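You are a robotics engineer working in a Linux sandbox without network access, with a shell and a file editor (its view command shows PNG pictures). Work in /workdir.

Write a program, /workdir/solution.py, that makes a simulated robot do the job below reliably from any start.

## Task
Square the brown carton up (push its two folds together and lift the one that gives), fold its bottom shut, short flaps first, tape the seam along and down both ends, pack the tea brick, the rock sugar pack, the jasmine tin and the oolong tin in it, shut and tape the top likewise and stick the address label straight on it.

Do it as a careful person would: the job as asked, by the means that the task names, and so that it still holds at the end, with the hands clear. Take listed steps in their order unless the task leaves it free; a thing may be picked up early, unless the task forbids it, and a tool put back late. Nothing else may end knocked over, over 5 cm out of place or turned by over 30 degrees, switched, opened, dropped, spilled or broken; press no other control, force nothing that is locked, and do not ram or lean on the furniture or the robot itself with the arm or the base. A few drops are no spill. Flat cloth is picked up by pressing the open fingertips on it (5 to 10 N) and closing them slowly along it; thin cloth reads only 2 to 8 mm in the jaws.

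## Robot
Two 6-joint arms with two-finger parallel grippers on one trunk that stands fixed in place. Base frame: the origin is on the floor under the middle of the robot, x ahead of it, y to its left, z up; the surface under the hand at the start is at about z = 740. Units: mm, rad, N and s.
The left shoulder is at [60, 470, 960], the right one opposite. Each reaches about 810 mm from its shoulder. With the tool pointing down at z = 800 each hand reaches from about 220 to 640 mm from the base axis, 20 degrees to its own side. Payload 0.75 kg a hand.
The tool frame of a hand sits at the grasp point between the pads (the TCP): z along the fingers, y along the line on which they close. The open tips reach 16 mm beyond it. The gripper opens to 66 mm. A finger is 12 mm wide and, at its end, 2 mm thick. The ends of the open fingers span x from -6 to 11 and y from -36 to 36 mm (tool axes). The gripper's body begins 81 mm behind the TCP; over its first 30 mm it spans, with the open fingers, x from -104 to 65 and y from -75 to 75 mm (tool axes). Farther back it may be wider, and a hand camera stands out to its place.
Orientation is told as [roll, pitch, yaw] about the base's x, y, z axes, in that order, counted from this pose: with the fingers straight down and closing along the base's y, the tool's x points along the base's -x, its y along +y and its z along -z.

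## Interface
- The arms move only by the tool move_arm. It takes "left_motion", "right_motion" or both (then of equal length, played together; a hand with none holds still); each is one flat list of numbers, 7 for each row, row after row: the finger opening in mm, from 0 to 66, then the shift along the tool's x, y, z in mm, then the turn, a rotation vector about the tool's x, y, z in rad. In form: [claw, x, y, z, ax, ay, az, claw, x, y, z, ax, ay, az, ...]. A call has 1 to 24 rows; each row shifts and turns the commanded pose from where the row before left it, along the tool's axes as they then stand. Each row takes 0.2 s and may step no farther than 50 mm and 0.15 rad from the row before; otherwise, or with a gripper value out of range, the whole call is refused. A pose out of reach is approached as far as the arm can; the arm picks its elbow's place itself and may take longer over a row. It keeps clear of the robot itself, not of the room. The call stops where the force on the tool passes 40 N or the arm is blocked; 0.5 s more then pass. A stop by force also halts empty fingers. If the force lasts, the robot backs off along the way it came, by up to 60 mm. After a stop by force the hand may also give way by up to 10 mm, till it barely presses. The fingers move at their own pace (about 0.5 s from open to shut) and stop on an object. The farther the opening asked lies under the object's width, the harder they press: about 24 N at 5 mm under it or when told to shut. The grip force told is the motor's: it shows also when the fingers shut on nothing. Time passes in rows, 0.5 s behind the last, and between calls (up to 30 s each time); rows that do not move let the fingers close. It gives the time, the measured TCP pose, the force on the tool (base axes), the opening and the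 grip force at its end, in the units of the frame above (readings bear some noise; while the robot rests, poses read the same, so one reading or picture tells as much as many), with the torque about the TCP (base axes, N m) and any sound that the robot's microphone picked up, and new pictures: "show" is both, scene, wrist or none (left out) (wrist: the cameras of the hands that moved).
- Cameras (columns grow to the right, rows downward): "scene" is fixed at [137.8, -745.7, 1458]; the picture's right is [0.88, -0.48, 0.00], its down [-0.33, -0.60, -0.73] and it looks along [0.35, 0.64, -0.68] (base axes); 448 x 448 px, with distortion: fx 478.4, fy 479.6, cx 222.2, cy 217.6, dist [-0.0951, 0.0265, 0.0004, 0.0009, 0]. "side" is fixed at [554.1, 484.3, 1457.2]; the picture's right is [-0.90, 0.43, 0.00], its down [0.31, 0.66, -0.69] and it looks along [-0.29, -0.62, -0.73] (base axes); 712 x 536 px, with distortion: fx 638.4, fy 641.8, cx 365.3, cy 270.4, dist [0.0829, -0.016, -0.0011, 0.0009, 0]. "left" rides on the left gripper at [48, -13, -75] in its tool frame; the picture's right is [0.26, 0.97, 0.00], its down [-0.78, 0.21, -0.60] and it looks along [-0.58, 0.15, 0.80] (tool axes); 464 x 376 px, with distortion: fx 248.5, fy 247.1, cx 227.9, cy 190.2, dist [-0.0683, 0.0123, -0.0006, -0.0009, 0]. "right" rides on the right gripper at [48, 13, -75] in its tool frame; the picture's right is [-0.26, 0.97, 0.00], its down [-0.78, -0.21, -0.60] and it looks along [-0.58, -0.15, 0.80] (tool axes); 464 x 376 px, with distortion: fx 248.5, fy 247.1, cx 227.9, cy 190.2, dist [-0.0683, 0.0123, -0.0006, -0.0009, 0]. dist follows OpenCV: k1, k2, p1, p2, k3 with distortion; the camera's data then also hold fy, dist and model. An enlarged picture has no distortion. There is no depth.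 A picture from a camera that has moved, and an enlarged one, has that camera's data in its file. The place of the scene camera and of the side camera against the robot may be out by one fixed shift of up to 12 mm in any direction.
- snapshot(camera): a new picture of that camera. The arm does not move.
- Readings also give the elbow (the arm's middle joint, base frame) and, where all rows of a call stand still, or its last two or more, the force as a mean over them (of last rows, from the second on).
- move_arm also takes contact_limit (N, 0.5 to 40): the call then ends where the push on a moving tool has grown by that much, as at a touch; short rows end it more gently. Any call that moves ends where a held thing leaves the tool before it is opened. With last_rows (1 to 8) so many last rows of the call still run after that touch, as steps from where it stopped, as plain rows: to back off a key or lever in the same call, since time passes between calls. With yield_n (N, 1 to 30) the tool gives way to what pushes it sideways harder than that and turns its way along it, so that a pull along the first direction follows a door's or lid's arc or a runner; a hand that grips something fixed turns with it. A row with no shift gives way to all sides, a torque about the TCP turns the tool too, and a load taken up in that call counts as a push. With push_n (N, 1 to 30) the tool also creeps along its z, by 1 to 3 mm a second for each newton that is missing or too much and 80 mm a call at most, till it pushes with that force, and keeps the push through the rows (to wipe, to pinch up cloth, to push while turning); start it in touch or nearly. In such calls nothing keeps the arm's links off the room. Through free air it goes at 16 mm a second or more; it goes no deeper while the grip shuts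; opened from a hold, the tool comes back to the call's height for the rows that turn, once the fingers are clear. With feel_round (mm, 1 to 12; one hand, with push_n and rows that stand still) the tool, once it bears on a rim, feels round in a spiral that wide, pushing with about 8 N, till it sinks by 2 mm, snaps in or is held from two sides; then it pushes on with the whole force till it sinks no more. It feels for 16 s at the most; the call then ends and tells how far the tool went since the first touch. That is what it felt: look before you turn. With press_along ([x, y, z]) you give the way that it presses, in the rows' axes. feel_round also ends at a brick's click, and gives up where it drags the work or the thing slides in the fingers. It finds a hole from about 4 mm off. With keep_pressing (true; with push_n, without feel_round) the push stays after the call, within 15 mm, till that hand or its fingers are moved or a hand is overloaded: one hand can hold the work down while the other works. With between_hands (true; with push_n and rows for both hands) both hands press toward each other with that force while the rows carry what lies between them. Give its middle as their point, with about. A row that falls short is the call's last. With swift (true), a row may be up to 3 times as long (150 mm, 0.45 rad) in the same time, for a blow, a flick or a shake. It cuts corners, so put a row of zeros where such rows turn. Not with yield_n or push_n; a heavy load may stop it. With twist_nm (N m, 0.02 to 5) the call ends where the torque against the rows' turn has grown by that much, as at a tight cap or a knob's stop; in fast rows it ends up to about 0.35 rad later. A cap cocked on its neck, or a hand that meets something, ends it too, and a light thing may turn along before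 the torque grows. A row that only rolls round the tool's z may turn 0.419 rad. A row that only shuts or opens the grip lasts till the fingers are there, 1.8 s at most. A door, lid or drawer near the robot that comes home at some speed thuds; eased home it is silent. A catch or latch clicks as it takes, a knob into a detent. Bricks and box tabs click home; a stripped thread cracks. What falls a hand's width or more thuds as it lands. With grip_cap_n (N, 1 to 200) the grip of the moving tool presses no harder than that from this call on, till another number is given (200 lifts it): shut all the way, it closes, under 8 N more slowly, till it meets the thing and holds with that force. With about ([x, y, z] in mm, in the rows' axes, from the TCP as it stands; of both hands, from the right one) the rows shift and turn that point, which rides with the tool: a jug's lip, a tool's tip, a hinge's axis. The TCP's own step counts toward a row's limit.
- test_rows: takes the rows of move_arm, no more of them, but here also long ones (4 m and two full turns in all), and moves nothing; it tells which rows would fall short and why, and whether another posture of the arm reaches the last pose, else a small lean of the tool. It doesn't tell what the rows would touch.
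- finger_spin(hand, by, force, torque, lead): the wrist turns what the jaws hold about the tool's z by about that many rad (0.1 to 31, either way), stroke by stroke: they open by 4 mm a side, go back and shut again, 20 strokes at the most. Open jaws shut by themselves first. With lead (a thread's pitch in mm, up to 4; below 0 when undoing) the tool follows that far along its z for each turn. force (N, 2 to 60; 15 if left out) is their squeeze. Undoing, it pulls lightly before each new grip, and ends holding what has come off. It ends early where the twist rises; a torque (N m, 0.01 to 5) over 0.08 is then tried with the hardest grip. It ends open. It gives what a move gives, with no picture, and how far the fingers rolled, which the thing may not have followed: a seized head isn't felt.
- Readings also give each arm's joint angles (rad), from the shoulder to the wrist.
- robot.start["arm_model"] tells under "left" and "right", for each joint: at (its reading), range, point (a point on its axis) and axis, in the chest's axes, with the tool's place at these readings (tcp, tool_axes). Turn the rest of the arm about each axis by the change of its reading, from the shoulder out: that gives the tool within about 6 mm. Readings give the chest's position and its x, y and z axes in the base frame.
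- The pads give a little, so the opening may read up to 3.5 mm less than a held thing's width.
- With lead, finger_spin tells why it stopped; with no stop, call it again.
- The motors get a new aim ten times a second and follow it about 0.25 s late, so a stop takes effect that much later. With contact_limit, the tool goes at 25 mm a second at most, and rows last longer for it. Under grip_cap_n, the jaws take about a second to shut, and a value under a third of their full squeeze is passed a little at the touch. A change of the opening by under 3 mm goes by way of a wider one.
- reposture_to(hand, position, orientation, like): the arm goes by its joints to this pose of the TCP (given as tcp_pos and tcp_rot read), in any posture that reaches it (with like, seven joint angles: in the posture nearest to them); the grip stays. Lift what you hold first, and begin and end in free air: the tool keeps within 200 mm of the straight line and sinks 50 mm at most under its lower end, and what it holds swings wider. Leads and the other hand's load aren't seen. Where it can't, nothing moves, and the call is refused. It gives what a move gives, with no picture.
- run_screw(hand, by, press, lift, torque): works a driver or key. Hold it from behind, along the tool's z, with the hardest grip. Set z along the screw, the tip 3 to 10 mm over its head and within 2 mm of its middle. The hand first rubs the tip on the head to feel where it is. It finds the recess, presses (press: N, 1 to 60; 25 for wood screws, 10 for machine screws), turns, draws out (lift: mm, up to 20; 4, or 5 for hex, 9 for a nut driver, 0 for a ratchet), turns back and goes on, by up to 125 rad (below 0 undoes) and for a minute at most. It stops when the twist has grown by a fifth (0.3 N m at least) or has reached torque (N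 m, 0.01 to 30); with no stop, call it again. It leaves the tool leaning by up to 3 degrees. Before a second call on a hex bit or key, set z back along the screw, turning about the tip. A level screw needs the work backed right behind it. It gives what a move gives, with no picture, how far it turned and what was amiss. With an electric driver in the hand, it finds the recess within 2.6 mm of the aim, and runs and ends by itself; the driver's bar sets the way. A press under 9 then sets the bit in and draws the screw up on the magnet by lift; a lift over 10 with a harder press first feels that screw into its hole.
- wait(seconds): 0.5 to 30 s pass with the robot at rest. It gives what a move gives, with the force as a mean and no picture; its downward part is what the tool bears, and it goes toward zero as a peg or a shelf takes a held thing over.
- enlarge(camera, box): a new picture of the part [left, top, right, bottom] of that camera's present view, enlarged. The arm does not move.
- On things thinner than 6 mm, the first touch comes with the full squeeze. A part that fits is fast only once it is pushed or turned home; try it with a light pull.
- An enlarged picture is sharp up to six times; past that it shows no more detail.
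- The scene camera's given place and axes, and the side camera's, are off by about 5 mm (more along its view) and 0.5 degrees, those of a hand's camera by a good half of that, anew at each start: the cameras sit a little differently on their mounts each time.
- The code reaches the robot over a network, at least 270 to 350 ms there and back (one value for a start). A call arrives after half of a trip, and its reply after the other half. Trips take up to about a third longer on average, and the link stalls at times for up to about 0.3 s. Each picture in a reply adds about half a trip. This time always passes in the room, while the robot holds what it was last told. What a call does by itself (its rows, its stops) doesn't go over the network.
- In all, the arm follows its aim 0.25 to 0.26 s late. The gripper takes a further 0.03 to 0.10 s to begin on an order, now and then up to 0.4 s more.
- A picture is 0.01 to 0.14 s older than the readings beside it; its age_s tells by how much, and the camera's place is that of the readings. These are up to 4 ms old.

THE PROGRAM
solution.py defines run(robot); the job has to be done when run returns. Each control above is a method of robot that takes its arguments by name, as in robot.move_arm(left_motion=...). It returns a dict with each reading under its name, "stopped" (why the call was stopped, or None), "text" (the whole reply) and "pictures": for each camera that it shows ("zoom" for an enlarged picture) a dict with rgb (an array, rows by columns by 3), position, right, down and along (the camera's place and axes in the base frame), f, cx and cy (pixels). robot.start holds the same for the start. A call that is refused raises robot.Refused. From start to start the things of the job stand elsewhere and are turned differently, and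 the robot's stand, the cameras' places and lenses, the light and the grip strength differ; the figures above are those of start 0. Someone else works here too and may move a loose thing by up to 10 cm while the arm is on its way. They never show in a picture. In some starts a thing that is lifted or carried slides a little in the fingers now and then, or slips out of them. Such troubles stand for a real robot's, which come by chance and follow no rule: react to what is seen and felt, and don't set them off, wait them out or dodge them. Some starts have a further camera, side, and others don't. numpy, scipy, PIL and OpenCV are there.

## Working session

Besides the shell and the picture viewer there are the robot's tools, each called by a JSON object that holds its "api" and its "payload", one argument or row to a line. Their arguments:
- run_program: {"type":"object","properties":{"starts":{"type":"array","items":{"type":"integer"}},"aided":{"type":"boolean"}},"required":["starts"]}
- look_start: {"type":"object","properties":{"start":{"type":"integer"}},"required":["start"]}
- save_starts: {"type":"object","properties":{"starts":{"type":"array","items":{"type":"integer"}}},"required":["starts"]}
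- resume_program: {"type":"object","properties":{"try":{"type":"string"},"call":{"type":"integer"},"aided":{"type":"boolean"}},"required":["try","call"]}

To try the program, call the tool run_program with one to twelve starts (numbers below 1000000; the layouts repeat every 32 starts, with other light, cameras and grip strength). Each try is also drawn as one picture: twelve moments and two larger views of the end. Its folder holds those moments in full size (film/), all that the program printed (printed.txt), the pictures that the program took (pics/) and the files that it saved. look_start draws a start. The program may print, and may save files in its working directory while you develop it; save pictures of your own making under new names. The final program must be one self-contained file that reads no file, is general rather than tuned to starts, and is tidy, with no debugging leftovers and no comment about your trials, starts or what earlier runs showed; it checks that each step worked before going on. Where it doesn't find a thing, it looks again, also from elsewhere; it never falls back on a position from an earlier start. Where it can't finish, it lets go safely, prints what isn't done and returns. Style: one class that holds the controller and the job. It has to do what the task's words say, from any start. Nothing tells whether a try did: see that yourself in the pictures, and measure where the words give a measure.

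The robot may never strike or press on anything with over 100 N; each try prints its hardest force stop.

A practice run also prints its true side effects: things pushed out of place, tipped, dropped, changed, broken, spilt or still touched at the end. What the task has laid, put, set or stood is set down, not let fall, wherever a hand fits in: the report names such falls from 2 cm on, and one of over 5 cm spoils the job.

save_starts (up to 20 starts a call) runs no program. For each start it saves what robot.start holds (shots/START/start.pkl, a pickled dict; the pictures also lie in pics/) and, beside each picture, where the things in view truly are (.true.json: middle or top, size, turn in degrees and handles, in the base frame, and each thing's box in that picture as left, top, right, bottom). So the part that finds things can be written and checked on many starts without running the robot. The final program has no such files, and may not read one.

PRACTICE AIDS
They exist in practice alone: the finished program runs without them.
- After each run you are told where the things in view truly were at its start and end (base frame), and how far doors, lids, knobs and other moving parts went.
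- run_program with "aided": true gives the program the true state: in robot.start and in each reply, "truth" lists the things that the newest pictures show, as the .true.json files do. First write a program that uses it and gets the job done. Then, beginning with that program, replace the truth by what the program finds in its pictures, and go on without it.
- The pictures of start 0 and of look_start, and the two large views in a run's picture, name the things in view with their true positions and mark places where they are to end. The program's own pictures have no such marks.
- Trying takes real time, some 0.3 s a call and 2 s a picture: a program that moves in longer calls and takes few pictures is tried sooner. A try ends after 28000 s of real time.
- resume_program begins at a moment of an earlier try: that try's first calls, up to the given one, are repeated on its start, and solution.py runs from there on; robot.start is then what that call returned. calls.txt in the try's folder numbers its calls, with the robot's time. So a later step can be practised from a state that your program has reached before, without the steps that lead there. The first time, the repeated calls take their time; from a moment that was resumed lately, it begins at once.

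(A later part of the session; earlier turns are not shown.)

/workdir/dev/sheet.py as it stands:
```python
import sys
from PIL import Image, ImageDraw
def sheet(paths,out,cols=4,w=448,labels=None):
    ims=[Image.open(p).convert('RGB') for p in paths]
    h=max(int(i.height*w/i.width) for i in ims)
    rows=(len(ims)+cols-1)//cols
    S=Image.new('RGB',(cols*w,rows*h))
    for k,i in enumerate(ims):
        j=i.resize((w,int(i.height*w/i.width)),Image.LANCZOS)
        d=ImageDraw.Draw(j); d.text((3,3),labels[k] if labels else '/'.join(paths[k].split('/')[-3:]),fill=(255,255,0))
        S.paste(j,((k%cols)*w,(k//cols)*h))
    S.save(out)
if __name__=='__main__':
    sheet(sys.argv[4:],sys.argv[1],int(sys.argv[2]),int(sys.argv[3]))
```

```bash
cd /workdir; cat > dev/tab.py <<'E'
import json,glob,pickle,numpy as np
allv={}
for s in range(32):
    T={}
    for f in glob.glob(f'shots/{s}/pics/*.true.json'):
        for t in json.load(open(f))['things']: T[t['name']]=t
    st=pickle.load(open(f'shots/{s}/start.pkl','rb'))
    for k,t in T.items(): allv.setdefault(k,[]).append((s,t))
    print(s,list(st['pictures']),np.round(st['pictures']['scene']['position']),st['pictures']['scene']['rgb'].shape,st['pictures']['left']['rgb'].shape,st['pictures']['left']['f'],st['left_tcp_pos'],st['right_tcp_pos'])
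print(list(allv))
for k in allv:
    if 'flap' in k or 'wall' in k: continue
    print(k)
    for s,t in allv[k]: print('  ',s,{a:b for a,b in t.items() if a not in('name','box')})
E
python3 dev/tab.py | cut -c1-220
```

```text
0 ['scene', 'right', 'left', 'side'] [ 138. -746. 1458.] (448, 448, 3) (376, 464, 3) 248.5 [271.3, 101.9, 1063.5] [364.7, -201.9, 986.0]
1 ['scene', 'right', 'left', 'side'] [ -81.  436. 1477.] (448, 448, 3) (376, 464, 3) 248.5 [393.5, 139.0, 972.8] [359.3, -213.4, 1062.9]
2 ['scene', 'right', 'left', 'side'] [  60. -747. 1387.] (448, 448, 3) (376, 464, 3) 248.5 [322.8, 143.6, 1006.0] [312.9, -164.3, 1042.9]
3 ['scene', 'right', 'left', 'side'] [ 235.  603. 1519.] (448, 448, 3) (376, 464, 3) 248.5 [319.4, 152.5, 1061.5] [335.9, -106.5, 990.2]
4 ['scene', 'right', 'left', 'side'] [ 233. -830. 1470.] (448, 448, 3) (376, 464, 3) 248.5 [316.4, 158.8, 1024.3] [318.4, -154.6, 1034.3]
5 ['scene', 'right', 'left', 'side'] [  93. -961. 1740.] (448, 448, 3) (376, 464, 3) 248.5 [327.8, 133.0, 1040.2] [323.1, -142.1, 1002.3]
6 ['scene', 'right', 'left', 'side'] [   -4. -1237.  2079.] (448, 448, 3) (376, 464, 3) 248.5 [344.4, 77.9, 968.1] [304.6, -179.9, 1064.0]
7 ['scene', 'right', 'left', 'side'] [ 254. -858. 1398.] (448, 448, 3) (376, 464, 3) 248.5 [332.2, 122.0, 992.3] [336.7, -246.9, 1025.3]
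8 ['scene', 'right', 'left', 'side'] [ 578. -688. 1538.] (448, 448, 3) (376, 464, 3) 248.5 [374.6, 185.2, 981.5] [326.7, -133.1, 1007.6]
9 ['scene', 'right', 'left', 'side'] [ 776.  513. 1475.] (448, 448, 3) (376, 464, 3) 248.5 [339.1, 100.3, 1035.7] [387.4, -154.6, 981.6]
10 ['scene', 'right', 'left', 'side'] [ 325. -752. 1632.] (448, 448, 3) (376, 464, 3) 248.5 [270.7, 103.9, 1058.7] [330.5, -124.0, 1027.3]
11 ['scene', 'right', 'left', 'side'] [ 347. -772. 1462.] (448, 448, 3) (376, 464, 3) 248.5 [318.2, 154.7, 1056.0] [404.8, -230.5, 976.3]
12 ['scene', 'right', 'left', 'side'] [ 212. -775. 1340.] (448, 448, 3) (376, 464, 3) 248.5 [315.4, 160.8, 1068.8] [324.9, -138.0, 996.4]
13 ['scene', 'right', 'left', 'side'] [ 294. -526. 1607.] (448, 448, 3) (376, 464, 3) 248.5 [360.6, 211.5, 1018.6] [282.8, -59.1, 1076.6]
14 ['scene', 'right', 'left', 'side'] [ 146. -809. 1457.] (448, 448, 3) (376, 464, 3) 248.5 [339.3, 98.2, 975.2] [447.6, -287.8, 1003.9]
15 ['scene', 'right', 'left', 'side'] [  134. -1057.  1619.] (448, 448, 3) (376, 464, 3) 248.5 [317.5, 156.6, 1059.8] [370.3, -192.9, 987.3]
16 ['scene', 'right', 'left', 'side'] [  13.  389. 1632.] (448, 448, 3) (376, 464, 3) 248.5 [371.0, 191.7, 1011.6] [338.0, -99.4, 1004.8]
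17 ['scene', 'right', 'left', 'side'] [  118. -1103.  1636.] (448, 448, 3) (376, 464, 3) 248.5 [335.2, 111.5, 1015.7] [264.0, -118.2, 1069.1]
18 ['scene', 'right', 'left', 'side'] [ 251. -729. 1486.] (448, 448, 3) (376, 464, 3) 248.5 [266.8, 113.3, 1065.7] [332.4, -117.9, 1051.2]
19 ['scene', 'right', 'left', 'side'] [  211. -1042.  1638.] (448, 448, 3) (376, 464, 3) 248.5 [323.9, 143.2, 1051.2] [275.0, -87.6, 1053.0]
20 ['scene', 'right', 'left', 'side'] [ 168. -772. 1418.] (448, 448, 3) (376, 464, 3) 248.5 [332.3, 120.5, 1011.6] [401.9, -200.7, 972.2]
21 ['scene', 'right', 'left', 'side'] [ 212. -620. 1507.] (448, 448, 3) (376, 464, 3) 248.5 [372.7, 189.1, 1019.7] [335.7, -108.2, 1041.5]
22 ['scene', 'right', 'left', 'side'] [ 772. -436. 1568.] (448, 448, 3) (376, 464, 3) 248.5 [328.1, 131.5, 1005.3] [320.3, -150.2, 1050.6]
23 ['scene', 'right', 'left', 'side'] [   10. -1038.  1653.] (448, 448, 3) (376, 464, 3) 248.5 [282.3, 64.9, 1054.6] [354.5, -221.4, 1034.3]
24 ['scene', 'right', 'left', 'side'] [ 214. -770. 1493.] (448, 448, 3) (376, 464, 3) 248.5 [374.8, 183.3, 983.4] [324.0, -139.6, 1028.8]
25 ['scene', 'right', 'left', 'side'] [ 243. -744. 1396.] (448, 448, 3) (376, 464, 3) 248.5 [326.8, 134.6, 1039.9] [278.3, -76.5, 1036.2]
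26 ['scene', 'right', 'left', 'side'] [ 175. -917. 1504.] (448, 448, 3) (376, 464, 3) 248.5 [349.6, 48.5, 1022.2] [376.0, -234.2, 1006.0]
27 ['scene', 'right', 'left', 'side'] [ 101. -779. 1401.] (448, 448, 3) (376, 464, 3) 248.5 [282.5, 65.0, 1074.0] [399.9, -230.2, 998.8]
28 ['scene', 'right', 'left', 'side'] [ 156. -637. 1516.] (448, 448, 3) (376, 464, 3) 248.5 [382.9, 167.5, 972.5] [330.6, -124.1, 1043.3]
29 ['scene', 'right', 'left', 'side'] [ 282. -760. 1471.] (448, 448, 3) (376, 464, 3) 248.5 [330.5, 124.8, 1018.2] [327.7, -131.4, 983.1]
30 ['scene', 'right', 'left', 'side'] [ 261. -757. 1419.] (448, 448, 3) (376, 464, 3) 248.5 [410.9, 333.2, 995.7] [338.1, -98.0, 989.0]
31 ['scene', 'right', 'left', 'side'] [ 295. -802. 1344.] (448, 448, 3) (376, 464, 3) 248.5 [319.1, 153.8, 1027.4] [326.7, -133.5, 1030.5]
['brown carton', 'tea brick', 'brown carton inside', 'rock sugar pack', 'jasmine tin', 'oolong tin', 'address label', 'brown carton left bottom flap', 'brown carton front bottom flap', 'brown carton left wall', 'brown ca
brown carton
   0 {'centre': [422.0, -176.0, 742.0], 'size': [220.0, 101.0, 4.0], 'yaw': -91.0, 'tilt': 0, 'foot_top_z': [740.0, 743.0]}
   1 {'centre': [474.0, -174.0, 742.0], 'size': [220.0, 101.0, 4.0], 'yaw': -78.0, 'tilt': 0, 'foot_top_z': [740.0, 743.0]}
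   2 {'centre': [461.0, -188.0, 742.0], 'size': [220.0, 101.0, 4.0], 'yaw': -103.0, 'tilt': 0, 'foot_top_z': [740.0, 743.0]}
   3 {'centre': [470.0, -90.0, 742.0], 'size': [220.0, 101.0, 4.0], 'yaw': -90.0, 'tilt': 0, 'foot_top_z': [740.0, 743.0]}
   5 {'centre': [463.0, -113.0, 742.0], 'size': [220.0, 101.0, 4.0], 'yaw': -91.0, 'tilt': 0, 'foot_top_z': [740.0, 743.0]}
   6 {'centre': [470.0, -190.0, 742.0], 'size': [220.0, 101.0, 4.0], 'yaw': -90.0, 'tilt': 0, 'foot_top_z': [740.0, 743.0]}
   7 {'centre': [420.0, -190.0, 742.0], 'size': [220.0, 101.0, 4.0], 'yaw': -90.0, 'tilt': 0, 'foot_top_z': [740.0, 743.0]}
   8 {'centre': [480.0, -141.0, 742.0], 'size': [220.0, 101.0, 4.0], 'yaw': -102.0, 'tilt': 0, 'foot_top_z': [740.0, 743.0]}
   9 {'centre': [501.0, -147.0, 742.0], 'size': [220.0, 101.0, 4.0], 'yaw': -89.0, 'tilt': 0, 'foot_top_z': [740.0, 743.0]}
   10 {'centre': [329.0, -176.0, 742.0], 'size': [220.0, 101.0, 4.0], 'yaw': -82.0, 'tilt': 0, 'foot_top_z': [740.0, 743.0]}
   11 {'centre': [423.0, -149.0, 742.0], 'size': [220.0, 101.0, 4.0], 'yaw': -83.0, 'tilt': 0, 'foot_top_z': [740.0, 743.0]}
   12 {'centre': [387.0, -114.0, 742.0], 'size': [220.0, 101.0, 4.0], 'yaw': -71.0, 'tilt': 0, 'foot_top_z': [740.0, 743.0]}
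   13 {'centre': [476.0, -53.0, 742.0], 'size': [220.0, 101.0, 4.0], 'yaw': -84.0, 'tilt': 0, 'foot_top_z': [740.0, 743.0]}
   14 {'centre': [420.0, -190.0, 742.0], 'size': [220.0, 101.0, 4.0], 'yaw': -90.0, 'tilt': 0, 'foot_top_z': [740.0, 743.0]}
   15 {'centre': [420.0, -140.0, 742.0], 'size': [220.0, 101.0, 4.0], 'yaw': -90.0, 'tilt': 0, 'foot_top_z': [740.0, 743.0]}
   16 {'centre': [421.0, -119.0, 742.0], 'size': [220.0, 101.0, 4.0], 'yaw': -72.0, 'tilt': 0, 'foot_top_z': [740.0, 743.0]}
   17 {'centre': [420.0, -158.0, 742.0], 'size': [220.0, 101.0, 4.0], 'yaw': -90.0, 'tilt': 0, 'foot_top_z': [740.0, 743.0]}
   19 {'centre': [445.0, -93.0, 742.0], 'size': [220.0, 101.0, 4.0], 'yaw': -94.0, 'tilt': 0, 'foot_top_z': [740.0, 743.0]}
   21 {'centre': [424.0, -116.0, 742.0], 'size': [220.0, 101.0, 4.0], 'yaw': -83.0, 'tilt': 0, 'foot_top_z': [740.0, 743.0]}
   23 {'centre': [420.0, -190.0, 742.0], 'size': [220.0, 101.0, 4.0], 'yaw': -90.0, 'tilt': 0, 'foot_top_z': [740.0, 743.0]}
   24 {'centre': [420.0, -140.0, 742.0], 'size': [220.0, 101.0, 4.0], 'yaw': -90.0, 'tilt': 0, 'foot_top_z': [740.0, 743.0]}
   25 {'centre': [502.0, -115.0, 742.0], 'size': [220.0, 101.0, 4.0], 'yaw': -97.0, 'tilt': 0, 'foot_top_z': [740.0, 743.0]}
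   26 {'centre': [478.0, -203.0, 742.0], 'size': [220.0, 101.0, 4.0], 'yaw': -76.0, 'tilt': 0, 'foot_top_z': [740.0, 743.0]}
   27 {'centre': [400.0, -176.0, 742.0], 'size': [220.0, 101.0, 4.0], 'yaw': -86.0, 'tilt': 0, 'foot_top_z': [740.0, 743.0]}
   28 {'centre': [505.0, -112.0, 742.0], 'size': [220.0, 101.0, 4.0], 'yaw': -109.0, 'tilt': 0, 'foot_top_z': [740.0, 743.0]}
   29 {'centre': [358.0, -143.0, 742.0], 'size': [220.0, 101.0, 4.0], 'yaw': -73.0, 'tilt': 0, 'foot_top_z': [740.0, 743.0]}
   30 {'centre': [467.0, -63.0, 742.0], 'size': [220.0, 101.0, 4.0], 'yaw': -123.0, 'tilt': 0, 'foot_top_z': [740.0, 743.0]}
   31 {'centre': [397.0, -85.0, 742.0], 'size': [220.0, 101.0, 4.0], 'yaw': -62.0, 'tilt': 0, 'foot_top_z': [740.0, 743.0]}
tea brick
   0 {'centre': [397.0, 25.0, 753.0], 'size': [85.0, 52.0, 26.0], 'yaw': 63.0, 'tilt': 0, 'foot_top_z': [740.0, 766.0]}
   1 {'centre': [422.0, 230.0, 753.0], 'size': [85.0, 52.0, 26.0], 'yaw': -153.0, 'tilt': 0, 'foot_top_z': [740.0, 766.0]}
   2 {'centre': [478.0, 72.0, 753.0], 'size': [85.0, 52.0, 26.0], 'yaw': 84.0, 'tilt': 0, 'foot_top_z': [740.0, 766.0]}
   3 {'centre': [472.0, 83.0, 753.0], 'size': [85.0, 52.0, 26.0], 'yaw': -73.0, 'tilt': 0, 'foot_top_z': [740.0, 766.0]}
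   4 {'centre': [353.0, 30.0, 753.0], 'size': [85.0, 52.0, 26.0], 'yaw': 17.0, 'tilt': 0, 'foot_top_z': [740.0, 766.0]}
   5 {'centre': [404.0, 112.0, 753.0], 'size': [85.0, 52.0, 26.0], 'yaw': 110.0, 'tilt': 0, 'foot_top_z': [740.0, 766.0]}
   6 {'centre': [483.0, 78.0, 753.0], 'size': [85.0, 52.0, 26.0], 'yaw': -19.0, 'tilt': 0, 'foot_top_z': [740.0, 766.0]}
   7 {'centre': [449.0, 41.0, 753.0], 'size': [85.0, 52.0, 26.0], 'yaw': 155.0, 'tilt': 0, 'foot_top_z': [740.0, 766.0]}
   8 {'centre': [362.0, 228.0, 753.0], 'size': [85.0, 52.0, 26.0], 'yaw': 17.0, 'tilt': 0, 'foot_top_z': [740.0, 766.0]}
   9 {'centre': [439.0, 146.0, 753.0], 'size': [85.0, 52.0, 26.0], 'yaw': 173.0, 'tilt': 0, 'foot_top_z': [740.0, 766.0]}
   10 {'centre': [452.0, 102.0, 753.0], 'size': [85.0, 52.0, 26.0], 'yaw': -82.0, 'tilt': 0, 'foot_top_z': [740.0, 766.0]}
   11 {'centre': [452.0, 99.0, 753.0], 'size': [85.0, 52.0, 26.0], 'yaw': -3.0, 'tilt': 0, 'foot_top_z': [740.0, 766.0]}
   12 {'centre': [432.0, 69.0, 753.0], 'size': [85.0, 52.0, 26.0], 'yaw': 177.0, 'tilt': 0, 'foot_top_z': [740.0, 766.0]}
   13 {'centre': [460.0, 129.0, 753.0], 'size': [85.0, 52.0, 26.0], 'yaw': 175.0, 'tilt': 0, 'foot_top_z': [740.0, 766.0]}
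   14 {'centre': [423.0, -9.0, 753.0], 'size': [85.0, 52.0, 26.0], 'yaw': -104.0, 'tilt': 0, 'foot_top_z': [740.0, 766.0]}
   15 {'centre': [515.0, 237.0, 753.0], 'size': [85.0, 52.0, 26.0], 'yaw': 79.0, 'tilt': 0, 'foot_top_z': [740.0, 766.0]}
   16 {'centre': [494.0, 77.0, 753.0], 'size': [85.0, 52.0, 26.0], 'yaw': 1.0, 'tilt': 0, 'foot_top_z': [740.0, 766.0]}
   17 {'centre': [618.0, -106.0, 753.0], 'size': [85.0, 52.0, 26.0], 'yaw': -179.0, 'tilt': 0, 'foot_top_z': [740.0, 766.0]}
   18 {'centre': [577.0, 103.0, 753.0], 'size': [85.0, 52.0, 26.0], 'yaw': 90.0, 'tilt': 0, 'foot_top_z': [740.0, 766.0]}
   19 {'centre': [476.0, 274.0, 753.0], 'size': [85.0, 52.0, 26.0], 'yaw': -180.0, 'tilt': 0, 'foot_top_z': [740.0, 766.0]}
   20 {'centre': [459.0, 28.0, 753.0], 'size': [85.0, 52.0, 26.0], 'yaw': 38.0, 'tilt': 0, 'foot_top_z': [740.0, 766.0]}
   21 {'centre': [480.0, 113.0, 753.0], 'size': [85.0, 52.0, 26.0], 'yaw': -174.0, 'tilt': 0, 'foot_top_z': [740.0, 766.0]}
   22 {'centre': [380.0, 277.0, 753.0], 'size': [85.0, 52.0, 26.0], 'yaw': -147.0, 'tilt': 0, 'foot_top_z': [740.0, 766.0]}
   23 {'centre': [431.0, 46.0, 753.0], 'size': [85.0, 52.0, 26.0], 'yaw': -104.0, 'tilt': 0, 'foot_top_z': [740.0, 766.0]}
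   24 {'centre': [396.0, 197.0, 753.0], 'size': [85.0, 52.0, 26.0], 'yaw': 73.0, 'tilt': 0, 'foot_top_z': [740.0, 766.0]}
   25 {'centre': [423.0, 93.0, 753.0], 'size': [85.0, 52.0, 26.0], 'yaw': -69.0, 'tilt': 0, 'foot_top_z': [740.0, 766.0]}
   26 {'centre': [399.0, -20.0, 753.0], 'size': [85.0, 52.0, 26.0], 'yaw': 44.0, 'tilt': 0, 'foot_top_z': [740.0, 766.0]}
   27 {'centre': [331.0, 211.0, 753.0], 'size': [85.0, 52.0, 26.0], 'yaw': 110.0, 'tilt': 0, 'foot_top_z': [740.0, 766.0]}
   28 {'centre': [488.0, 78.0, 753.0], 'size': [85.0, 52.0, 26.0], 'yaw': -73.0, 'tilt': 0, 'foot_top_z': [740.0, 766.0]}
   29 {'centre': [596.0, -23.0, 753.0], 'size': [85.0, 52.0, 26.0], 'yaw': -87.0, 'tilt': 0, 'foot_top_z': [740.0, 766.0]}
   30 {'centre': [393.0, 191.0, 753.0], 'size': [85.0, 52.0, 26.0], 'yaw': -149.0, 'tilt': 0, 'foot_top_z': [740.0, 766.0]}
   31 {'centre': [373.0, 152.0, 753.0], 'size': [85.0, 52.0, 26.0], 'yaw': -99.0, 'tilt': 0, 'foot_top_z': [740.0, 766.0]}
brown carton inside
   0 {'top': [377.0, -176.0, 823.0], 'size': [208.0, 148.0], 'yaw': -91.0}
   1 {'top': [431.0, -184.0, 823.0], 'size': [208.0, 148.0], 'yaw': -78.0}
   2 {'top': [418.0, -179.0, 823.0], 'size': [208.0, 148.0], 'yaw': -103.0}
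   3 {'top': [425.0, -90.0, 823.0], 'size': [208.0, 148.0], 'yaw': -90.0}
   4 {'top': [445.0, -113.0, 823.0], 'size': [208.0, 148.0], 'yaw': -101.0}
   5 {'top': [418.0, -113.0, 823.0], 'size': [208.0, 148.0], 'yaw': -91.0}
   6 {'top': [425.0, -190.0, 823.0], 'size': [208.0, 148.0], 'yaw': -90.0}
   7 {'top': [375.0, -190.0, 823.0], 'size': [208.0, 148.0], 'yaw': -90.0}
   8 {'top': [436.0, -131.0, 823.0], 'size': [208.0, 148.0], 'yaw': -102.0}
   9 {'top': [457.0, -148.0, 823.0], 'size': [208.0, 148.0], 'yaw': -89.0}
   10 {'top': [285.0, -183.0, 823.0], 'size': [208.0, 148.0], 'yaw': -82.0}
   11 {'top': [378.0, -155.0, 823.0], 'size': [208.0, 148.0], 'yaw': -83.0}
   12 {'top': [345.0, -128.0, 823.0], 'size': [208.0, 148.0], 'yaw': -71.0}
   13 {'top': [432.0, -58.0, 823.0], 'size': [208.0, 148.0], 'yaw': -84.0}
   14 {'top': [375.0, -190.0, 823.0], 'size': [208.0, 148.0], 'yaw': -90.0}
   15 {'top': [375.0, -140.0, 823.0], 'size': [208.0, 148.0], 'yaw': -90.0}
   16 {'top': [378.0, -133.0, 823.0], 'size': [208.0, 148.0], 'yaw': -72.0}
   17 {'top': [375.0, -158.0, 823.0], 'size': [208.0, 148.0], 'yaw': -90.0}
   18 {'top': [422.0, -73.0, 823.0], 'size': [208.0, 148.0], 'yaw': -93.0}
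   19 {'top': [400.0, -90.0, 823.0], 'size': [208.0, 148.0], 'yaw': -94.0}
   20 {'top': [494.0, -162.0, 823.0], 'size': [208.0, 148.0], 'yaw': -119.0}
   21 {'top': [379.0, -121.0, 823.0], 'size': [208.0, 148.0], 'yaw': -83.0}
   22 {'top': [322.0, -234.0, 823.0], 'size': [208.0, 148.0], 'yaw': -9.0}
   23 {'top': [375.0, -190.0, 823.0], 'size': [208.0, 148.0], 'yaw': -90.0}
   24 {'top': [375.0, -140.0, 823.0], 'size': [208.0, 148.0], 'yaw': -90.0}
   25 {'top': [458.0, -109.0, 823.0], 'size': [208.0, 148.0], 'yaw': -97.0}
   26 {'top': [434.0, -214.0, 823.0], 'size': [208.0, 148.0], 'yaw': -76.0}
   27 {'top': [355.0, -178.0, 823.0], 'size': [208.0, 148.0], 'yaw': -86.0}
   28 {'top': [463.0, -97.0, 823.0], 'size': [208.0, 148.0], 'yaw': -109.0}
   29 {'top': [315.0, -156.0, 823.0], 'size': [208.0, 148.0], 'yaw': -73.0}
   30 {'top': [430.0, -39.0, 823.0], 'size': [208.0, 148.0], 'yaw': -123.0}
   31 {'top': [358.0, -106.0, 823.0], 'size': [208.0, 148.0], 'yaw': -62.0}
rock sugar pack
   0 {'centre': [461.0, 146.0, 758.0], 'size': [75.0, 50.0, 36.0], 'yaw': 86.0, 'tilt': 0, 'foot_top_z': [740.0, 776.0]}
   1 {'centre': [436.0, 127.0, 758.0], 'size': [75.0, 50.0, 36.0], 'yaw': 81.0, 'tilt': 0, 'foot_top_z': [740.0, 776.0]}
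   2 {'centre': [521.0, 254.0, 758.0], 'size': [75.0, 50.0, 36.0], 'yaw': 140.0, 'tilt': 0, 'foot_top_z': [740.0, 776.0]}
   3 {'centre': [514.0, 300.0, 758.0], 'size': [75.0, 50.0, 36.0], 'yaw': 166.0, 'tilt': 0, 'foot_top_z': [740.0, 776.0]}
< truncated lines 134-147 >
...entre': [492.0, 159.0, 758.0], 'size': [75.0, 50.0, 36.0], 'yaw': -133.0, 'tilt': 0, 'foot_top_z': [740.0, 776.0]}
   18 {'centre': [401.0, 223.0, 758.0], 'size': [75.0, 50.0, 36.0], 'yaw': -87.0, 'tilt': 0, 'foot_top_z': [740.0, 776.0]}
   19 {'centre': [491.0, 138.0, 758.0], 'size': [75.0, 50.0, 36.0], 'yaw': -105.0, 'tilt': 0, 'foot_top_z': [740.0, 776.0]}
   20 {'centre': [338.0, 165.0, 758.0], 'size': [75.0, 50.0, 36.0], 'yaw': -128.0, 'tilt': 0, 'foot_top_z': [740.0, 776.0]}
   21 {'centre': [523.0, 218.0, 758.0], 'size': [75.0, 50.0, 36.0], 'yaw': -26.0, 'tilt': 0, 'foot_top_z': [740.0, 776.0]}
   22 {'centre': [387.0, 172.0, 758.0], 'size': [75.0, 50.0, 36.0], 'yaw': 82.0, 'tilt': 0, 'foot_top_z': [740.0, 776.0]}
   23 {'centre': [350.0, 126.0, 758.0], 'size': [75.0, 50.0, 36.0], 'yaw': -78.0, 'tilt': 0, 'foot_top_z': [740.0, 776.0]}
   24 {'centre': [494.0, 205.0, 758.0], 'size': [75.0, 50.0, 36.0], 'yaw': -15.0, 'tilt': 0, 'foot_top_z': [740.0, 776.0]}
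   25 {'centre': [516.0, 278.0, 758.0], 'size': [75.0, 50.0, 36.0], 'yaw': 150.0, 'tilt': 0, 'foot_top_z': [740.0, 776.0]}
   26 {'centre': [400.0, 83.0, 758.0], 'size': [75.0, 50.0, 36.0], 'yaw': 89.0, 'tilt': 0, 'foot_top_z': [740.0, 776.0]}
   27 {'centre': [478.0, 180.0, 758.0], 'size': [75.0, 50.0, 36.0], 'yaw': 1.0, 'tilt': 0, 'foot_top_z': [740.0, 776.0]}
   28 {'centre': [425.0, 253.0, 758.0], 'size': [75.0, 50.0, 36.0], 'yaw': -55.0, 'tilt': 0, 'foot_top_z': [740.0, 776.0]}
   29 {'centre': [435.0, 116.0, 758.0], 'size': [75.0, 50.0, 36.0], 'yaw': -93.0, 'tilt': 0, 'foot_top_z': [740.0, 776.0]}
   30 {'centre': [461.0, 289.0, 758.0], 'size': [75.0, 50.0, 36.0], 'yaw': -24.0, 'tilt': 0, 'foot_top_z': [740.0, 776.0]}
   31 {'centre': [497.0, 162.0, 758.0], 'size': [75.0, 50.0, 36.0], 'yaw': -101.0, 'tilt': 0, 'foot_top_z': [740.0, 776.0]}
jasmine tin
   0 {'centre': [231.0, 30.0, 760.0], 'size': [54.0, 54.0, 40.0], 'yaw': -58.0, 'tilt': 0, 'foot_top_z': [740.0, 780.0]}
   1 {'centre': [324.0, 6.0, 760.0], 'size': [54.0, 54.0, 40.0], 'yaw': 132.0, 'tilt': 0, 'foot_top_z': [740.0, 780.0]}
   2 {'centre': [300.0, 67.0, 760.0], 'size': [54.0, 54.0, 40.0], 'yaw': 56.0, 'tilt': 0, 'foot_top_z': [740.0, 780.0]}
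   3 {'centre': [347.0, 98.0, 760.0], 'size': [54.0, 54.0, 40.0], 'yaw': -3.0, 'tilt': 0, 'foot_top_z': [740.0, 780.0]}
   4 {'centre': [569.0, 210.0, 760.0], 'size': [54.0, 54.0, 40.0], 'yaw': -175.0, 'tilt': 0, 'foot_top_z': [740.0, 780.0]}
   5 {'centre': [306.0, 56.0, 760.0], 'size': [54.0, 54.0, 40.0], 'yaw': 52.0, 'tilt': 0, 'foot_top_z': [740.0, 780.0]}
   6 {'centre': [384.0, 47.0, 760.0], 'size': [54.0, 54.0, 40.0], 'yaw': -167.0, 'tilt': 0, 'foot_top_z': [740.0, 780.0]}
   7 {'centre': [410.0, 151.0, 760.0], 'size': [54.0, 54.0, 40.0], 'yaw': 84.0, 'tilt': 0, 'foot_top_z': [740.0, 780.0]}
   8 {'centre': [307.0, 49.0, 760.0], 'size': [54.0, 54.0, 40.0], 'yaw': -29.0, 'tilt': 0, 'foot_top_z': [740.0, 780.0]}
   9 {'centre': [383.0, 19.0, 760.0], 'size': [54.0, 54.0, 40.0], 'yaw': -51.0, 'tilt': 0, 'foot_top_z': [740.0, 780.0]}
   10 {'centre': [337.0, 111.0, 760.0], 'size': [54.0, 54.0, 40.0], 'yaw': -50.0, 'tilt': 0, 'foot_top_z': [740.0, 780.0]}
   11 {'centre': [305.0, 114.0, 760.0], 'size': [54.0, 54.0, 40.0], 'yaw': 83.0, 'tilt': 0, 'foot_top_z': [740.0, 780.0]}
   12 {'centre': [289.0, 132.0, 760.0], 'size': [54.0, 54.0, 40.0], 'yaw': -162.0, 'tilt': 0, 'foot_top_z': [740.0, 780.0]}
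   13 {'centre': [340.0, 69.0, 760.0], 'size': [54.0, 54.0, 40.0], 'yaw': 48.0, 'tilt': 0, 'foot_top_z': [740.0, 780.0]}
   14 {'centre': [320.0, 5.0, 760.0], 'size': [54.0, 54.0, 40.0], 'yaw': -80.0, 'tilt': 0, 'foot_top_z': [740.0, 780.0]}
   15 {'centre': [307.0, 41.0, 760.0], 'size': [54.0, 54.0, 40.0], 'yaw': 6.0, 'tilt': 0, 'foot_top_z': [740.0, 780.0]}
   16 {'centre': [387.0, 59.0, 760.0], 'size': [54.0, 54.0, 40.0], 'yaw': 147.0, 'tilt': 0, 'foot_top_z': [740.0, 780.0]}
   17 {'centre': [327.0, 5.0, 760.0], 'size': [54.0, 54.0, 40.0], 'yaw': 39.0, 'tilt': 0, 'foot_top_z': [740.0, 780.0]}
   18 {'centre': [483.0, 106.0, 760.0], 'size': [54.0, 54.0, 40.0], 'yaw': -170.0, 'tilt': 0, 'foot_top_z': [740.0, 780.0]}
   19 {'centre': [333.0, 107.0, 760.0], 'size': [54.0, 54.0, 40.0], 'yaw': -166.0, 'tilt': 0, 'foot_top_z': [740.0, 780.0]}
   20 {'centre': [342.0, -2.0, 760.0], 'size': [54.0, 54.0, 40.0], 'yaw': -118.0, 'tilt': 0, 'foot_top_z': [740.0, 780.0]}
   21 {'centre': [414.0, 288.0, 760.0], 'size': [54.0, 54.0, 40.0], 'yaw': 9.0, 'tilt': 0, 'foot_top_z': [740.0, 780.0]}
   22 {'centre': [384.0, 66.0, 760.0], 'size': [54.0, 54.0, 40.0], 'yaw': 44.0, 'tilt': 0, 'foot_top_z': [740.0, 780.0]}
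   23 {'centre': [329.0, -5.0, 760.0], 'size': [54.0, 54.0, 40.0], 'yaw': 87.0, 'tilt': 0, 'foot_top_z': [740.0, 780.0]}
   24 {'centre': [389.0, 49.0, 760.0], 'size': [54.0, 54.0, 40.0], 'yaw': -88.0, 'tilt': 0, 'foot_top_z': [740.0, 780.0]}
   25 {'centre': [324.0, 138.0, 760.0], 'size': [54.0, 54.0, 40.0], 'yaw': 127.0, 'tilt': 0, 'foot_top_z': [740.0, 780.0]}
   26 {'centre': [294.0, 65.0, 760.0], 'size': [54.0, 54.0, 40.0], 'yaw': -40.0, 'tilt': 0, 'foot_top_z': [740.0, 780.0]}
   27 {'centre': [336.0, 20.0, 760.0], 'size': [54.0, 54.0, 40.0], 'yaw': -75.0, 'tilt': 0, 'foot_top_z': [740.0, 780.0]}
   28 {'centre': [282.0, 130.0, 760.0], 'size': [54.0, 54.0, 40.0], 'yaw': 154.0, 'tilt': 0, 'foot_top_z': [740.0, 780.0]}
   29 {'centre': [313.0, 61.0, 760.0], 'size': [54.0, 54.0, 40.0], 'yaw': 118.0, 'tilt': 0, 'foot_top_z': [740.0, 780.0]}
   30 {'centre': [316.0, 78.0, 760.0], 'size': [54.0, 54.0, 40.0], 'yaw': -97.0, 'tilt': 0, 'foot_top_z': [740.0, 780.0]}
   31 {'centre': [252.0, 99.0, 760.0], 'size': [54.0, 54.0, 40.0], 'yaw': 135.0, 'tilt': 0, 'foot_top_z': [740.0, 780.0]}
oolong tin
   0 {'centre': [325.0, 137.0, 760.0], 'size': [54.0, 54.0, 40.0], 'yaw': 112.0, 'tilt': 0, 'foot_top_z': [740.0, 780.0]}
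   1 {'centre': [342.0, 131.0, 760.0], 'size': [54.0, 54.0, 40.0], 'yaw': -93.0, 'tilt': 0, 'foot_top_z': [740.0, 780.0]}
   2 {'centre': [357.0, 168.0, 760.0], 'size': [54.0, 54.0, 40.0], 'yaw': -128.0, 'tilt': 0, 'foot_top_z': [740.0, 780.0]}
   3 {'centre': [474.0, 212.0, 760.0], 'size': [54.0, 54.0, 40.0], 'yaw': 18.0, 'tilt': 0, 'foot_top_z': [740.0, 780.0]}
   4 {'centre': [355.0, 274.0, 760.0], 'size': [54.0, 54.0, 40.0], 'yaw': -142.0, 'tilt': 0, 'foot_top_z': [740.0, 780.0]}
   5 {'centre': [340.0, 227.0, 760.0], 'size': [54.0, 54.0, 40.0], 'yaw': 83.0, 'tilt': 0, 'foot_top_z': [740.0, 780.0]}
   6 {'centre': [351.0, 136.0, 760.0], 'size': [54.0, 54.0, 40.0], 'yaw': 47.0, 'tilt': 0, 'foot_top_z': [740.0, 780.0]}
   7 {'centre': [618.0, -65.0, 760.0], 'size': [54.0, 54.0, 40.0], 'yaw': -180.0, 'tilt': 0, 'foot_top_z': [740.0, 780.0]}
   8 {'centre': [494.0, 30.0, 760.0], 'size': [54.0, 54.0, 40.0], 'yaw': -158.0, 'tilt': 0, 'foot_top_z': [740.0, 780.0]}
   9 {'centre': [582.0, 240.0, 760.0], 'size': [54.0, 54.0, 40.0], 'yaw': 167.0, 'tilt': 0, 'foot_top_z': [740.0, 780.0]}
   10 {'centre': [432.0, 274.0, 760.0], 'size': [54.0, 54.0, 40.0], 'yaw': 175.0, 'tilt': 0, 'foot_top_z': [740.0, 780.0]}
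   11 {'centre': [347.0, 218.0, 760.0], 'size': [54.0, 54.0, 40.0], 'yaw': -131.0, 'tilt': 0, 'foot_top_z': [740.0, 780.0]}
   12 {'centre': [451.0, 263.0, 760.0], 'size': [54.0, 54.0, 40.0], 'yaw': 90.0, 'tilt': 0, 'foot_top_z': [740.0, 780.0]}
   13 {'centre': [305.0, 179.0, 760.0], 'size': [54.0, 54.0, 40.0], 'yaw': 47.0, 'tilt': 0, 'foot_top_z': [740.0, 780.0]}
   14 {'centre': [329.0, 166.0, 760.0], 'size': [54.0, 54.0, 40.0], 'yaw': -129.0, 'tilt': 0, 'foot_top_z': [740.0, 780.0]}
   15 {'centre': [393.0, 234.0, 760.0], 'size': [54.0, 54.0, 40.0], 'yaw': 179.0, 'tilt': 0, 'foot_top_z': [740.0, 780.0]}
   16 {'centre': [320.0, 281.0, 760.0], 'size': [54.0, 54.0, 40.0], 'yaw': -87.0, 'tilt': 0, 'foot_top_z': [740.0, 780.0]}
   17 {'centre': [386.0, 195.0, 760.0], 'size': [54.0, 54.0, 40.0], 'yaw': -13.0, 'tilt': 0, 'foot_top_z': [740.0, 780.0]}
   18 {'centre': [319.0, 171.0, 760.0], 'size': [54.0, 54.0, 40.0], 'yaw': 110.0, 'tilt': 0, 'foot_top_z': [740.0, 780.0]}
   19 {'centre': [323.0, 239.0, 760.0], 'size': [54.0, 54.0, 40.0], 'yaw': 93.0, 'tilt': 0, 'foot_top_z': [740.0, 780.0]}
   20 {'centre': [432.0, 221.0, 760.0], 'size': [54.0, 54.0, 40.0], 'yaw': 81.0, 'tilt': 0, 'foot_top_z': [740.0, 780.0]}
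   21 {'centre': [353.0, 187.0, 760.0], 'size': [54.0, 54.0, 40.0], 'yaw': -69.0, 'tilt': 0, 'foot_top_z': [740.0, 780.0]}
   22 {'centre': [537.0, 33.0, 760.0], 'size': [54.0, 54.0, 40.0], 'yaw': -167.0, 'tilt': 0, 'foot_top_z': [740.0, 780.0]}
   23 {'centre': [605.0, -52.0, 760.0], 'size': [54.0, 54.0, 40.0], 'yaw': -176.0, 'tilt': 0, 'foot_top_z': [740.0, 780.0]}
   24 {'centre': [299.0, 152.0, 760.0], 'size': [54.0, 54.0, 40.0], 'yaw': -45.0, 'tilt': 0, 'foot_top_z': [740.0, 780.0]}
   25 {'centre': [421.0, 251.0, 760.0], 'size': [54.0, 54.0, 40.0], 'yaw': -16.0, 'tilt': 0, 'foot_top_z': [740.0, 780.0]}
   26 {'centre': [301.0, 167.0, 760.0], 'size': [54.0, 54.0, 40.0], 'yaw': 73.0, 'tilt': 0, 'foot_top_z': [740.0, 780.0]}
   27 {'centre': [429.0, 63.0, 760.0], 'size': [54.0, 54.0, 40.0], 'yaw': -124.0, 'tilt': 0, 'foot_top_z': [740.0, 780.0]}
   28 {'centre': [373.0, 143.0, 760.0], 'size': [54.0, 54.0, 40.0], 'yaw': -59.0, 'tilt': 0, 'foot_top_z': [740.0, 780.0]}
   29 {'centre': [331.0, 201.0, 760.0], 'size': [54.0, 54.0, 40.0], 'yaw': -8.0, 'tilt': 0, 'foot_top_z': [740.0, 780.0]}
   30 {'centre': [305.0, 312.0, 760.0], 'size': [54.0, 54.0, 40.0], 'yaw': 7.0, 'tilt': 0, 'foot_top_z': [740.0, 780.0]}
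   31 {'centre': [350.0, 276.0, 760.0], 'size': [54.0, 54.0, 40.0], 'yaw': 19.0, 'tilt': 0, 'foot_top_z': [740.0, 780.0]}
address label
   0 {'centre': [556.0, 89.0, 815.0], 'size': [70.0, 100.0, 0.0], 'yaw': -112.0, 'tilt': 0, 'foot_top_z': [814.0, 816.0]}
   1 {'centre': [539.0, 207.0, 815.0], 'size': [70.0, 100.0, 0.0], 'yaw': -60.0, 'tilt': 0, 'foot_top_z': [814.0, 816.0]}
   2 {'centre': [647.0, 147.0, 815.0], 'size': [70.0, 100.0, 0.0], 'yaw': -103.0, 'tilt': 0, 'foot_top_z': [814.0, 816.0]}
   3 {'centre': [652.0, 158.0, 815.0], 'size': [70.0, 100.0, 0.0], 'yaw': -117.0, 'tilt': 0, 'foot_top_z': [814.0, 816.0]}
   4 {'centre': [640.0, 66.0, 815.0], 'size': [70.0, 100.0, 0.0], 'yaw': -88.0, 'tilt': 0, 'foot_top_z': [814.0, 816.0]}
   5 {'centre': [585.0, 110.0, 815.0], 'size': [70.0, 100.0, 0.0], 'yaw': -83.0, 'tilt': 0, 'foot_top_z': [814.0, 816.0]}
   6 {'centre': [633.0, 60.0, 815.0], 'size': [70.0, 100.0, 0.0], 'yaw': -90.0, 'tilt': 0, 'foot_top_z': [814.0, 816.0]}
   7 {'centre': [583.0, 60.0, 815.0], 'size': [70.0, 100.0, 0.0], 'yaw': -90.0, 'tilt': 0, 'foot_top_z': [814.0, 816.0]}
   8 {'centre': [609.0, 78.0, 815.0], 'size': [70.0, 100.0, 0.0], 'yaw': -72.0, 'tilt': 0, 'foot_top_z': [814.0, 816.0]}
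   9 {'centre': [620.0, 72.0, 815.0], 'size': [70.0, 100.0, 0.0], 'yaw': -78.0, 'tilt': 0, 'foot_top_z': [814.0, 816.0]}
   10 {'centre': [639.0, 60.0, 815.0], 'size': [70.0, 100.0, 0.0], 'yaw': -67.0, 'tilt': 0, 'foot_top_z': [814.0, 816.0]}
   11 {'centre': [539.0, 222.0, 815.0], 'size': [70.0, 100.0, 0.0], 'yaw': -69.0, 'tilt': 0, 'foot_top_z': [814.0, 816.0]}
   12 {'centre': [528.0, 228.0, 815.0], 'size': [70.0, 100.0, 0.0], 'yaw': -85.0, 'tilt': 0, 'foot_top_z': [814.0, 816.0]}
   13 {'centre': [598.0, 211.0, 815.0], 'size': [70.0, 100.0, 0.0], 'yaw': -87.0, 'tilt': 0, 'foot_top_z': [814.0, 816.0]}
   14 {'centre': [583.0, 60.0, 815.0], 'size': [70.0, 100.0, 0.0], 'yaw': -90.0, 'tilt': 0, 'foot_top_z': [814.0, 816.0]}
   15 {'centre': [583.0, 110.0, 815.0], 'size': [70.0, 100.0, 0.0], 'yaw': -90.0, 'tilt': 0, 'foot_top_z': [814.0, 816.0]}
   16 {'centre': [644.0, 178.0, 815.0], 'size': [70.0, 100.0, 0.0], 'yaw': -69.0, 'tilt': 0, 'foot_top_z': [814.0, 816.0]}
   17 {'centre': [633.0, 60.0, 815.0], 'size': [70.0, 100.0, 0.0], 'yaw': -90.0, 'tilt': 0, 'foot_top_z': [814.0, 816.0]}
   18 {'centre': [679.0, 142.0, 815.0], 'size': [70.0, 100.0, 0.0], 'yaw': -94.0, 'tilt': 0, 'foot_top_z': [814.0, 816.0]}
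   19 {'centre': [583.0, 160.0, 815.0], 'size': [70.0, 100.0, 0.0], 'yaw': -90.0, 'tilt': 0, 'foot_top_z': [814.0, 816.0]}
   20 {'centre': [606.0, 90.0, 815.0], 'size': [70.0, 100.0, 0.0], 'yaw': -127.0, 'tilt': 0, 'foot_top_z': [814.0, 816.0]}
   21 {'centre': [639.0, 155.0, 815.0], 'size': [70.0, 100.0, 0.0], 'yaw': -59.0, 'tilt': 0, 'foot_top_z': [814.0, 816.0]}
   22 {'centre': [514.0, 261.0, 815.0], 'size': [70.0, 100.0, 0.0], 'yaw': -89.0, 'tilt': 0, 'foot_top_z': [814.0, 816.0]}
   23 {'centre': [583.0, 60.0, 815.0], 'size': [70.0, 100.0, 0.0], 'yaw': -90.0, 'tilt': 0, 'foot_top_z': [814.0, 816.0]}
   24 {'centre': [583.0, 110.0, 815.0], 'size': [70.0, 100.0, 0.0], 'yaw': -90.0, 'tilt': 0, 'foot_top_z': [814.0, 816.0]}
   25 {'centre': [584.0, 128.0, 815.0], 'size': [70.0, 100.0, 0.0], 'yaw': -92.0, 'tilt': 0, 'foot_top_z': [814.0, 816.0]}
   26 {'centre': [523.0, 42.0, 815.0], 'size': [70.0, 100.0, 0.0], 'yaw': -56.0, 'tilt': 0, 'foot_top_z': [814.0, 816.0]}
   27 {'centre': [610.0, 133.0, 815.0], 'size': [70.0, 100.0, 0.0], 'yaw': -95.0, 'tilt': 0, 'foot_top_z': [814.0, 816.0]}
   28 {'centre': [619.0, 153.0, 815.0], 'size': [70.0, 100.0, 0.0], 'yaw': -120.0, 'tilt': 0, 'foot_top_z': [814.0, 816.0]}
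   29 {'centre': [529.0, 144.0, 815.0], 'size': [70.0, 100.0, 0.0], 'yaw': -109.0, 'tilt': 0, 'foot_top_z': [814.0, 816.0]}
   30 {'centre': [600.0, 211.0, 815.0], 'size': [70.0, 100.0, 0.0], 'yaw': -126.0, 'tilt': 0, 'foot_top_z': [814.0, 816.0]}
   31 {'centre': [617.0, 237.0, 815.0], 'size': [70.0, 100.0, 0.0], 'yaw': -69.0, 'tilt': 0, 'foot_top_z': [814.0, 816.0]}
label feeder
   1 {'centre': [568.0, 223.0, 777.0], 'size': [120.0, 118.0, 75.0], 'yaw': -60.0, 'tilt': 0, 'foot_top_z': [740.0, 815.0]}
   6 {'centre': [666.0, 60.0, 777.0], 'size': [120.0, 118.0, 75.0], 'yaw': -90.0, 'tilt': 0, 'foot_top_z': [740.0, 815.0]}
   8 {'centre': [640.0, 89.0, 777.0], 'size': [120.0, 118.0, 75.0], 'yaw': -72.0, 'tilt': 0, 'foot_top_z': [740.0, 815.0]}
   13 {'centre': [631.0, 213.0, 777.0], 'size': [120.0, 118.0, 75.0], 'yaw': -87.0, 'tilt': 0, 'foot_top_z': [740.0, 815.0]}
   17 {'centre': [666.0, 60.0, 777.0], 'size': [120.0, 118.0, 75.0], 'yaw': -90.0, 'tilt': 0, 'foot_top_z': [740.0, 815.0]}
   19 {'centre': [616.0, 160.0, 777.0], 'size': [120.0, 118.0, 75.0], 'yaw': -90.0, 'tilt': 0, 'foot_top_z': [740.0, 815.0]}
   22 {'centre': [547.0, 262.0, 777.0], 'size': [120.0, 118.0, 75.0], 'yaw': -89.0, 'tilt': 0, 'foot_top_z': [740.0, 815.0]}
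   24 {'centre': [616.0, 110.0, 777.0], 'size': [120.0, 118.0, 75.0], 'yaw': -90.0, 'tilt': 0, 'foot_top_z': [740.0, 815.0]}
   25 {'centre': [617.0, 127.0, 777.0], 'size': [120.0, 118.0, 75.0], 'yaw': -92.0, 'tilt': 0, 'foot_top_z': [740.0, 815.0]}
   26 {'centre': [550.0, 60.0, 777.0], 'size': [120.0, 118.0, 75.0], 'yaw': -56.0, 'tilt': 0, 'foot_top_z': [740.0, 815.0]}
   28 {'centre': [647.0, 137.0, 777.0], 'size': [120.0, 118.0, 75.0], 'yaw': -120.0, 'tilt': 0, 'foot_top_z': [740.0, 815.0]}
```

```bash
cd /workdir; python3 dev/tab.py | grep -A 40 "^label feeder" | cut -c1-200 | tail -n +12;  python3 dev/tab.py | grep "^\['brown"; python3 dev/sheet.py tmp/s.png 4 448 $(for i in $(seq 16 31); do echo shots/$i/pics/000_scene.png; done)
```

```text
   28 {'centre': [647.0, 137.0, 777.0], 'size': [120.0, 118.0, 75.0], 'yaw': -120.0, 'tilt': 0, 'foot_top_z': [740.0, 815.0]}
['brown carton', 'tea brick', 'brown carton inside', 'rock sugar pack', 'jasmine tin', 'oolong tin', 'address label', 'brown carton left bottom flap', 'brown carton front bottom flap', 'brown carton left wall', 'brown carton back bottom flap', 'brown carton back wall', 'brown carton left top flap', 'brown carton front top flap', 'brown carton right bottom flap', 'brown carton right wall', 'label feeder', 'brown carton back top flap', 'brown carton right top flap']
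```

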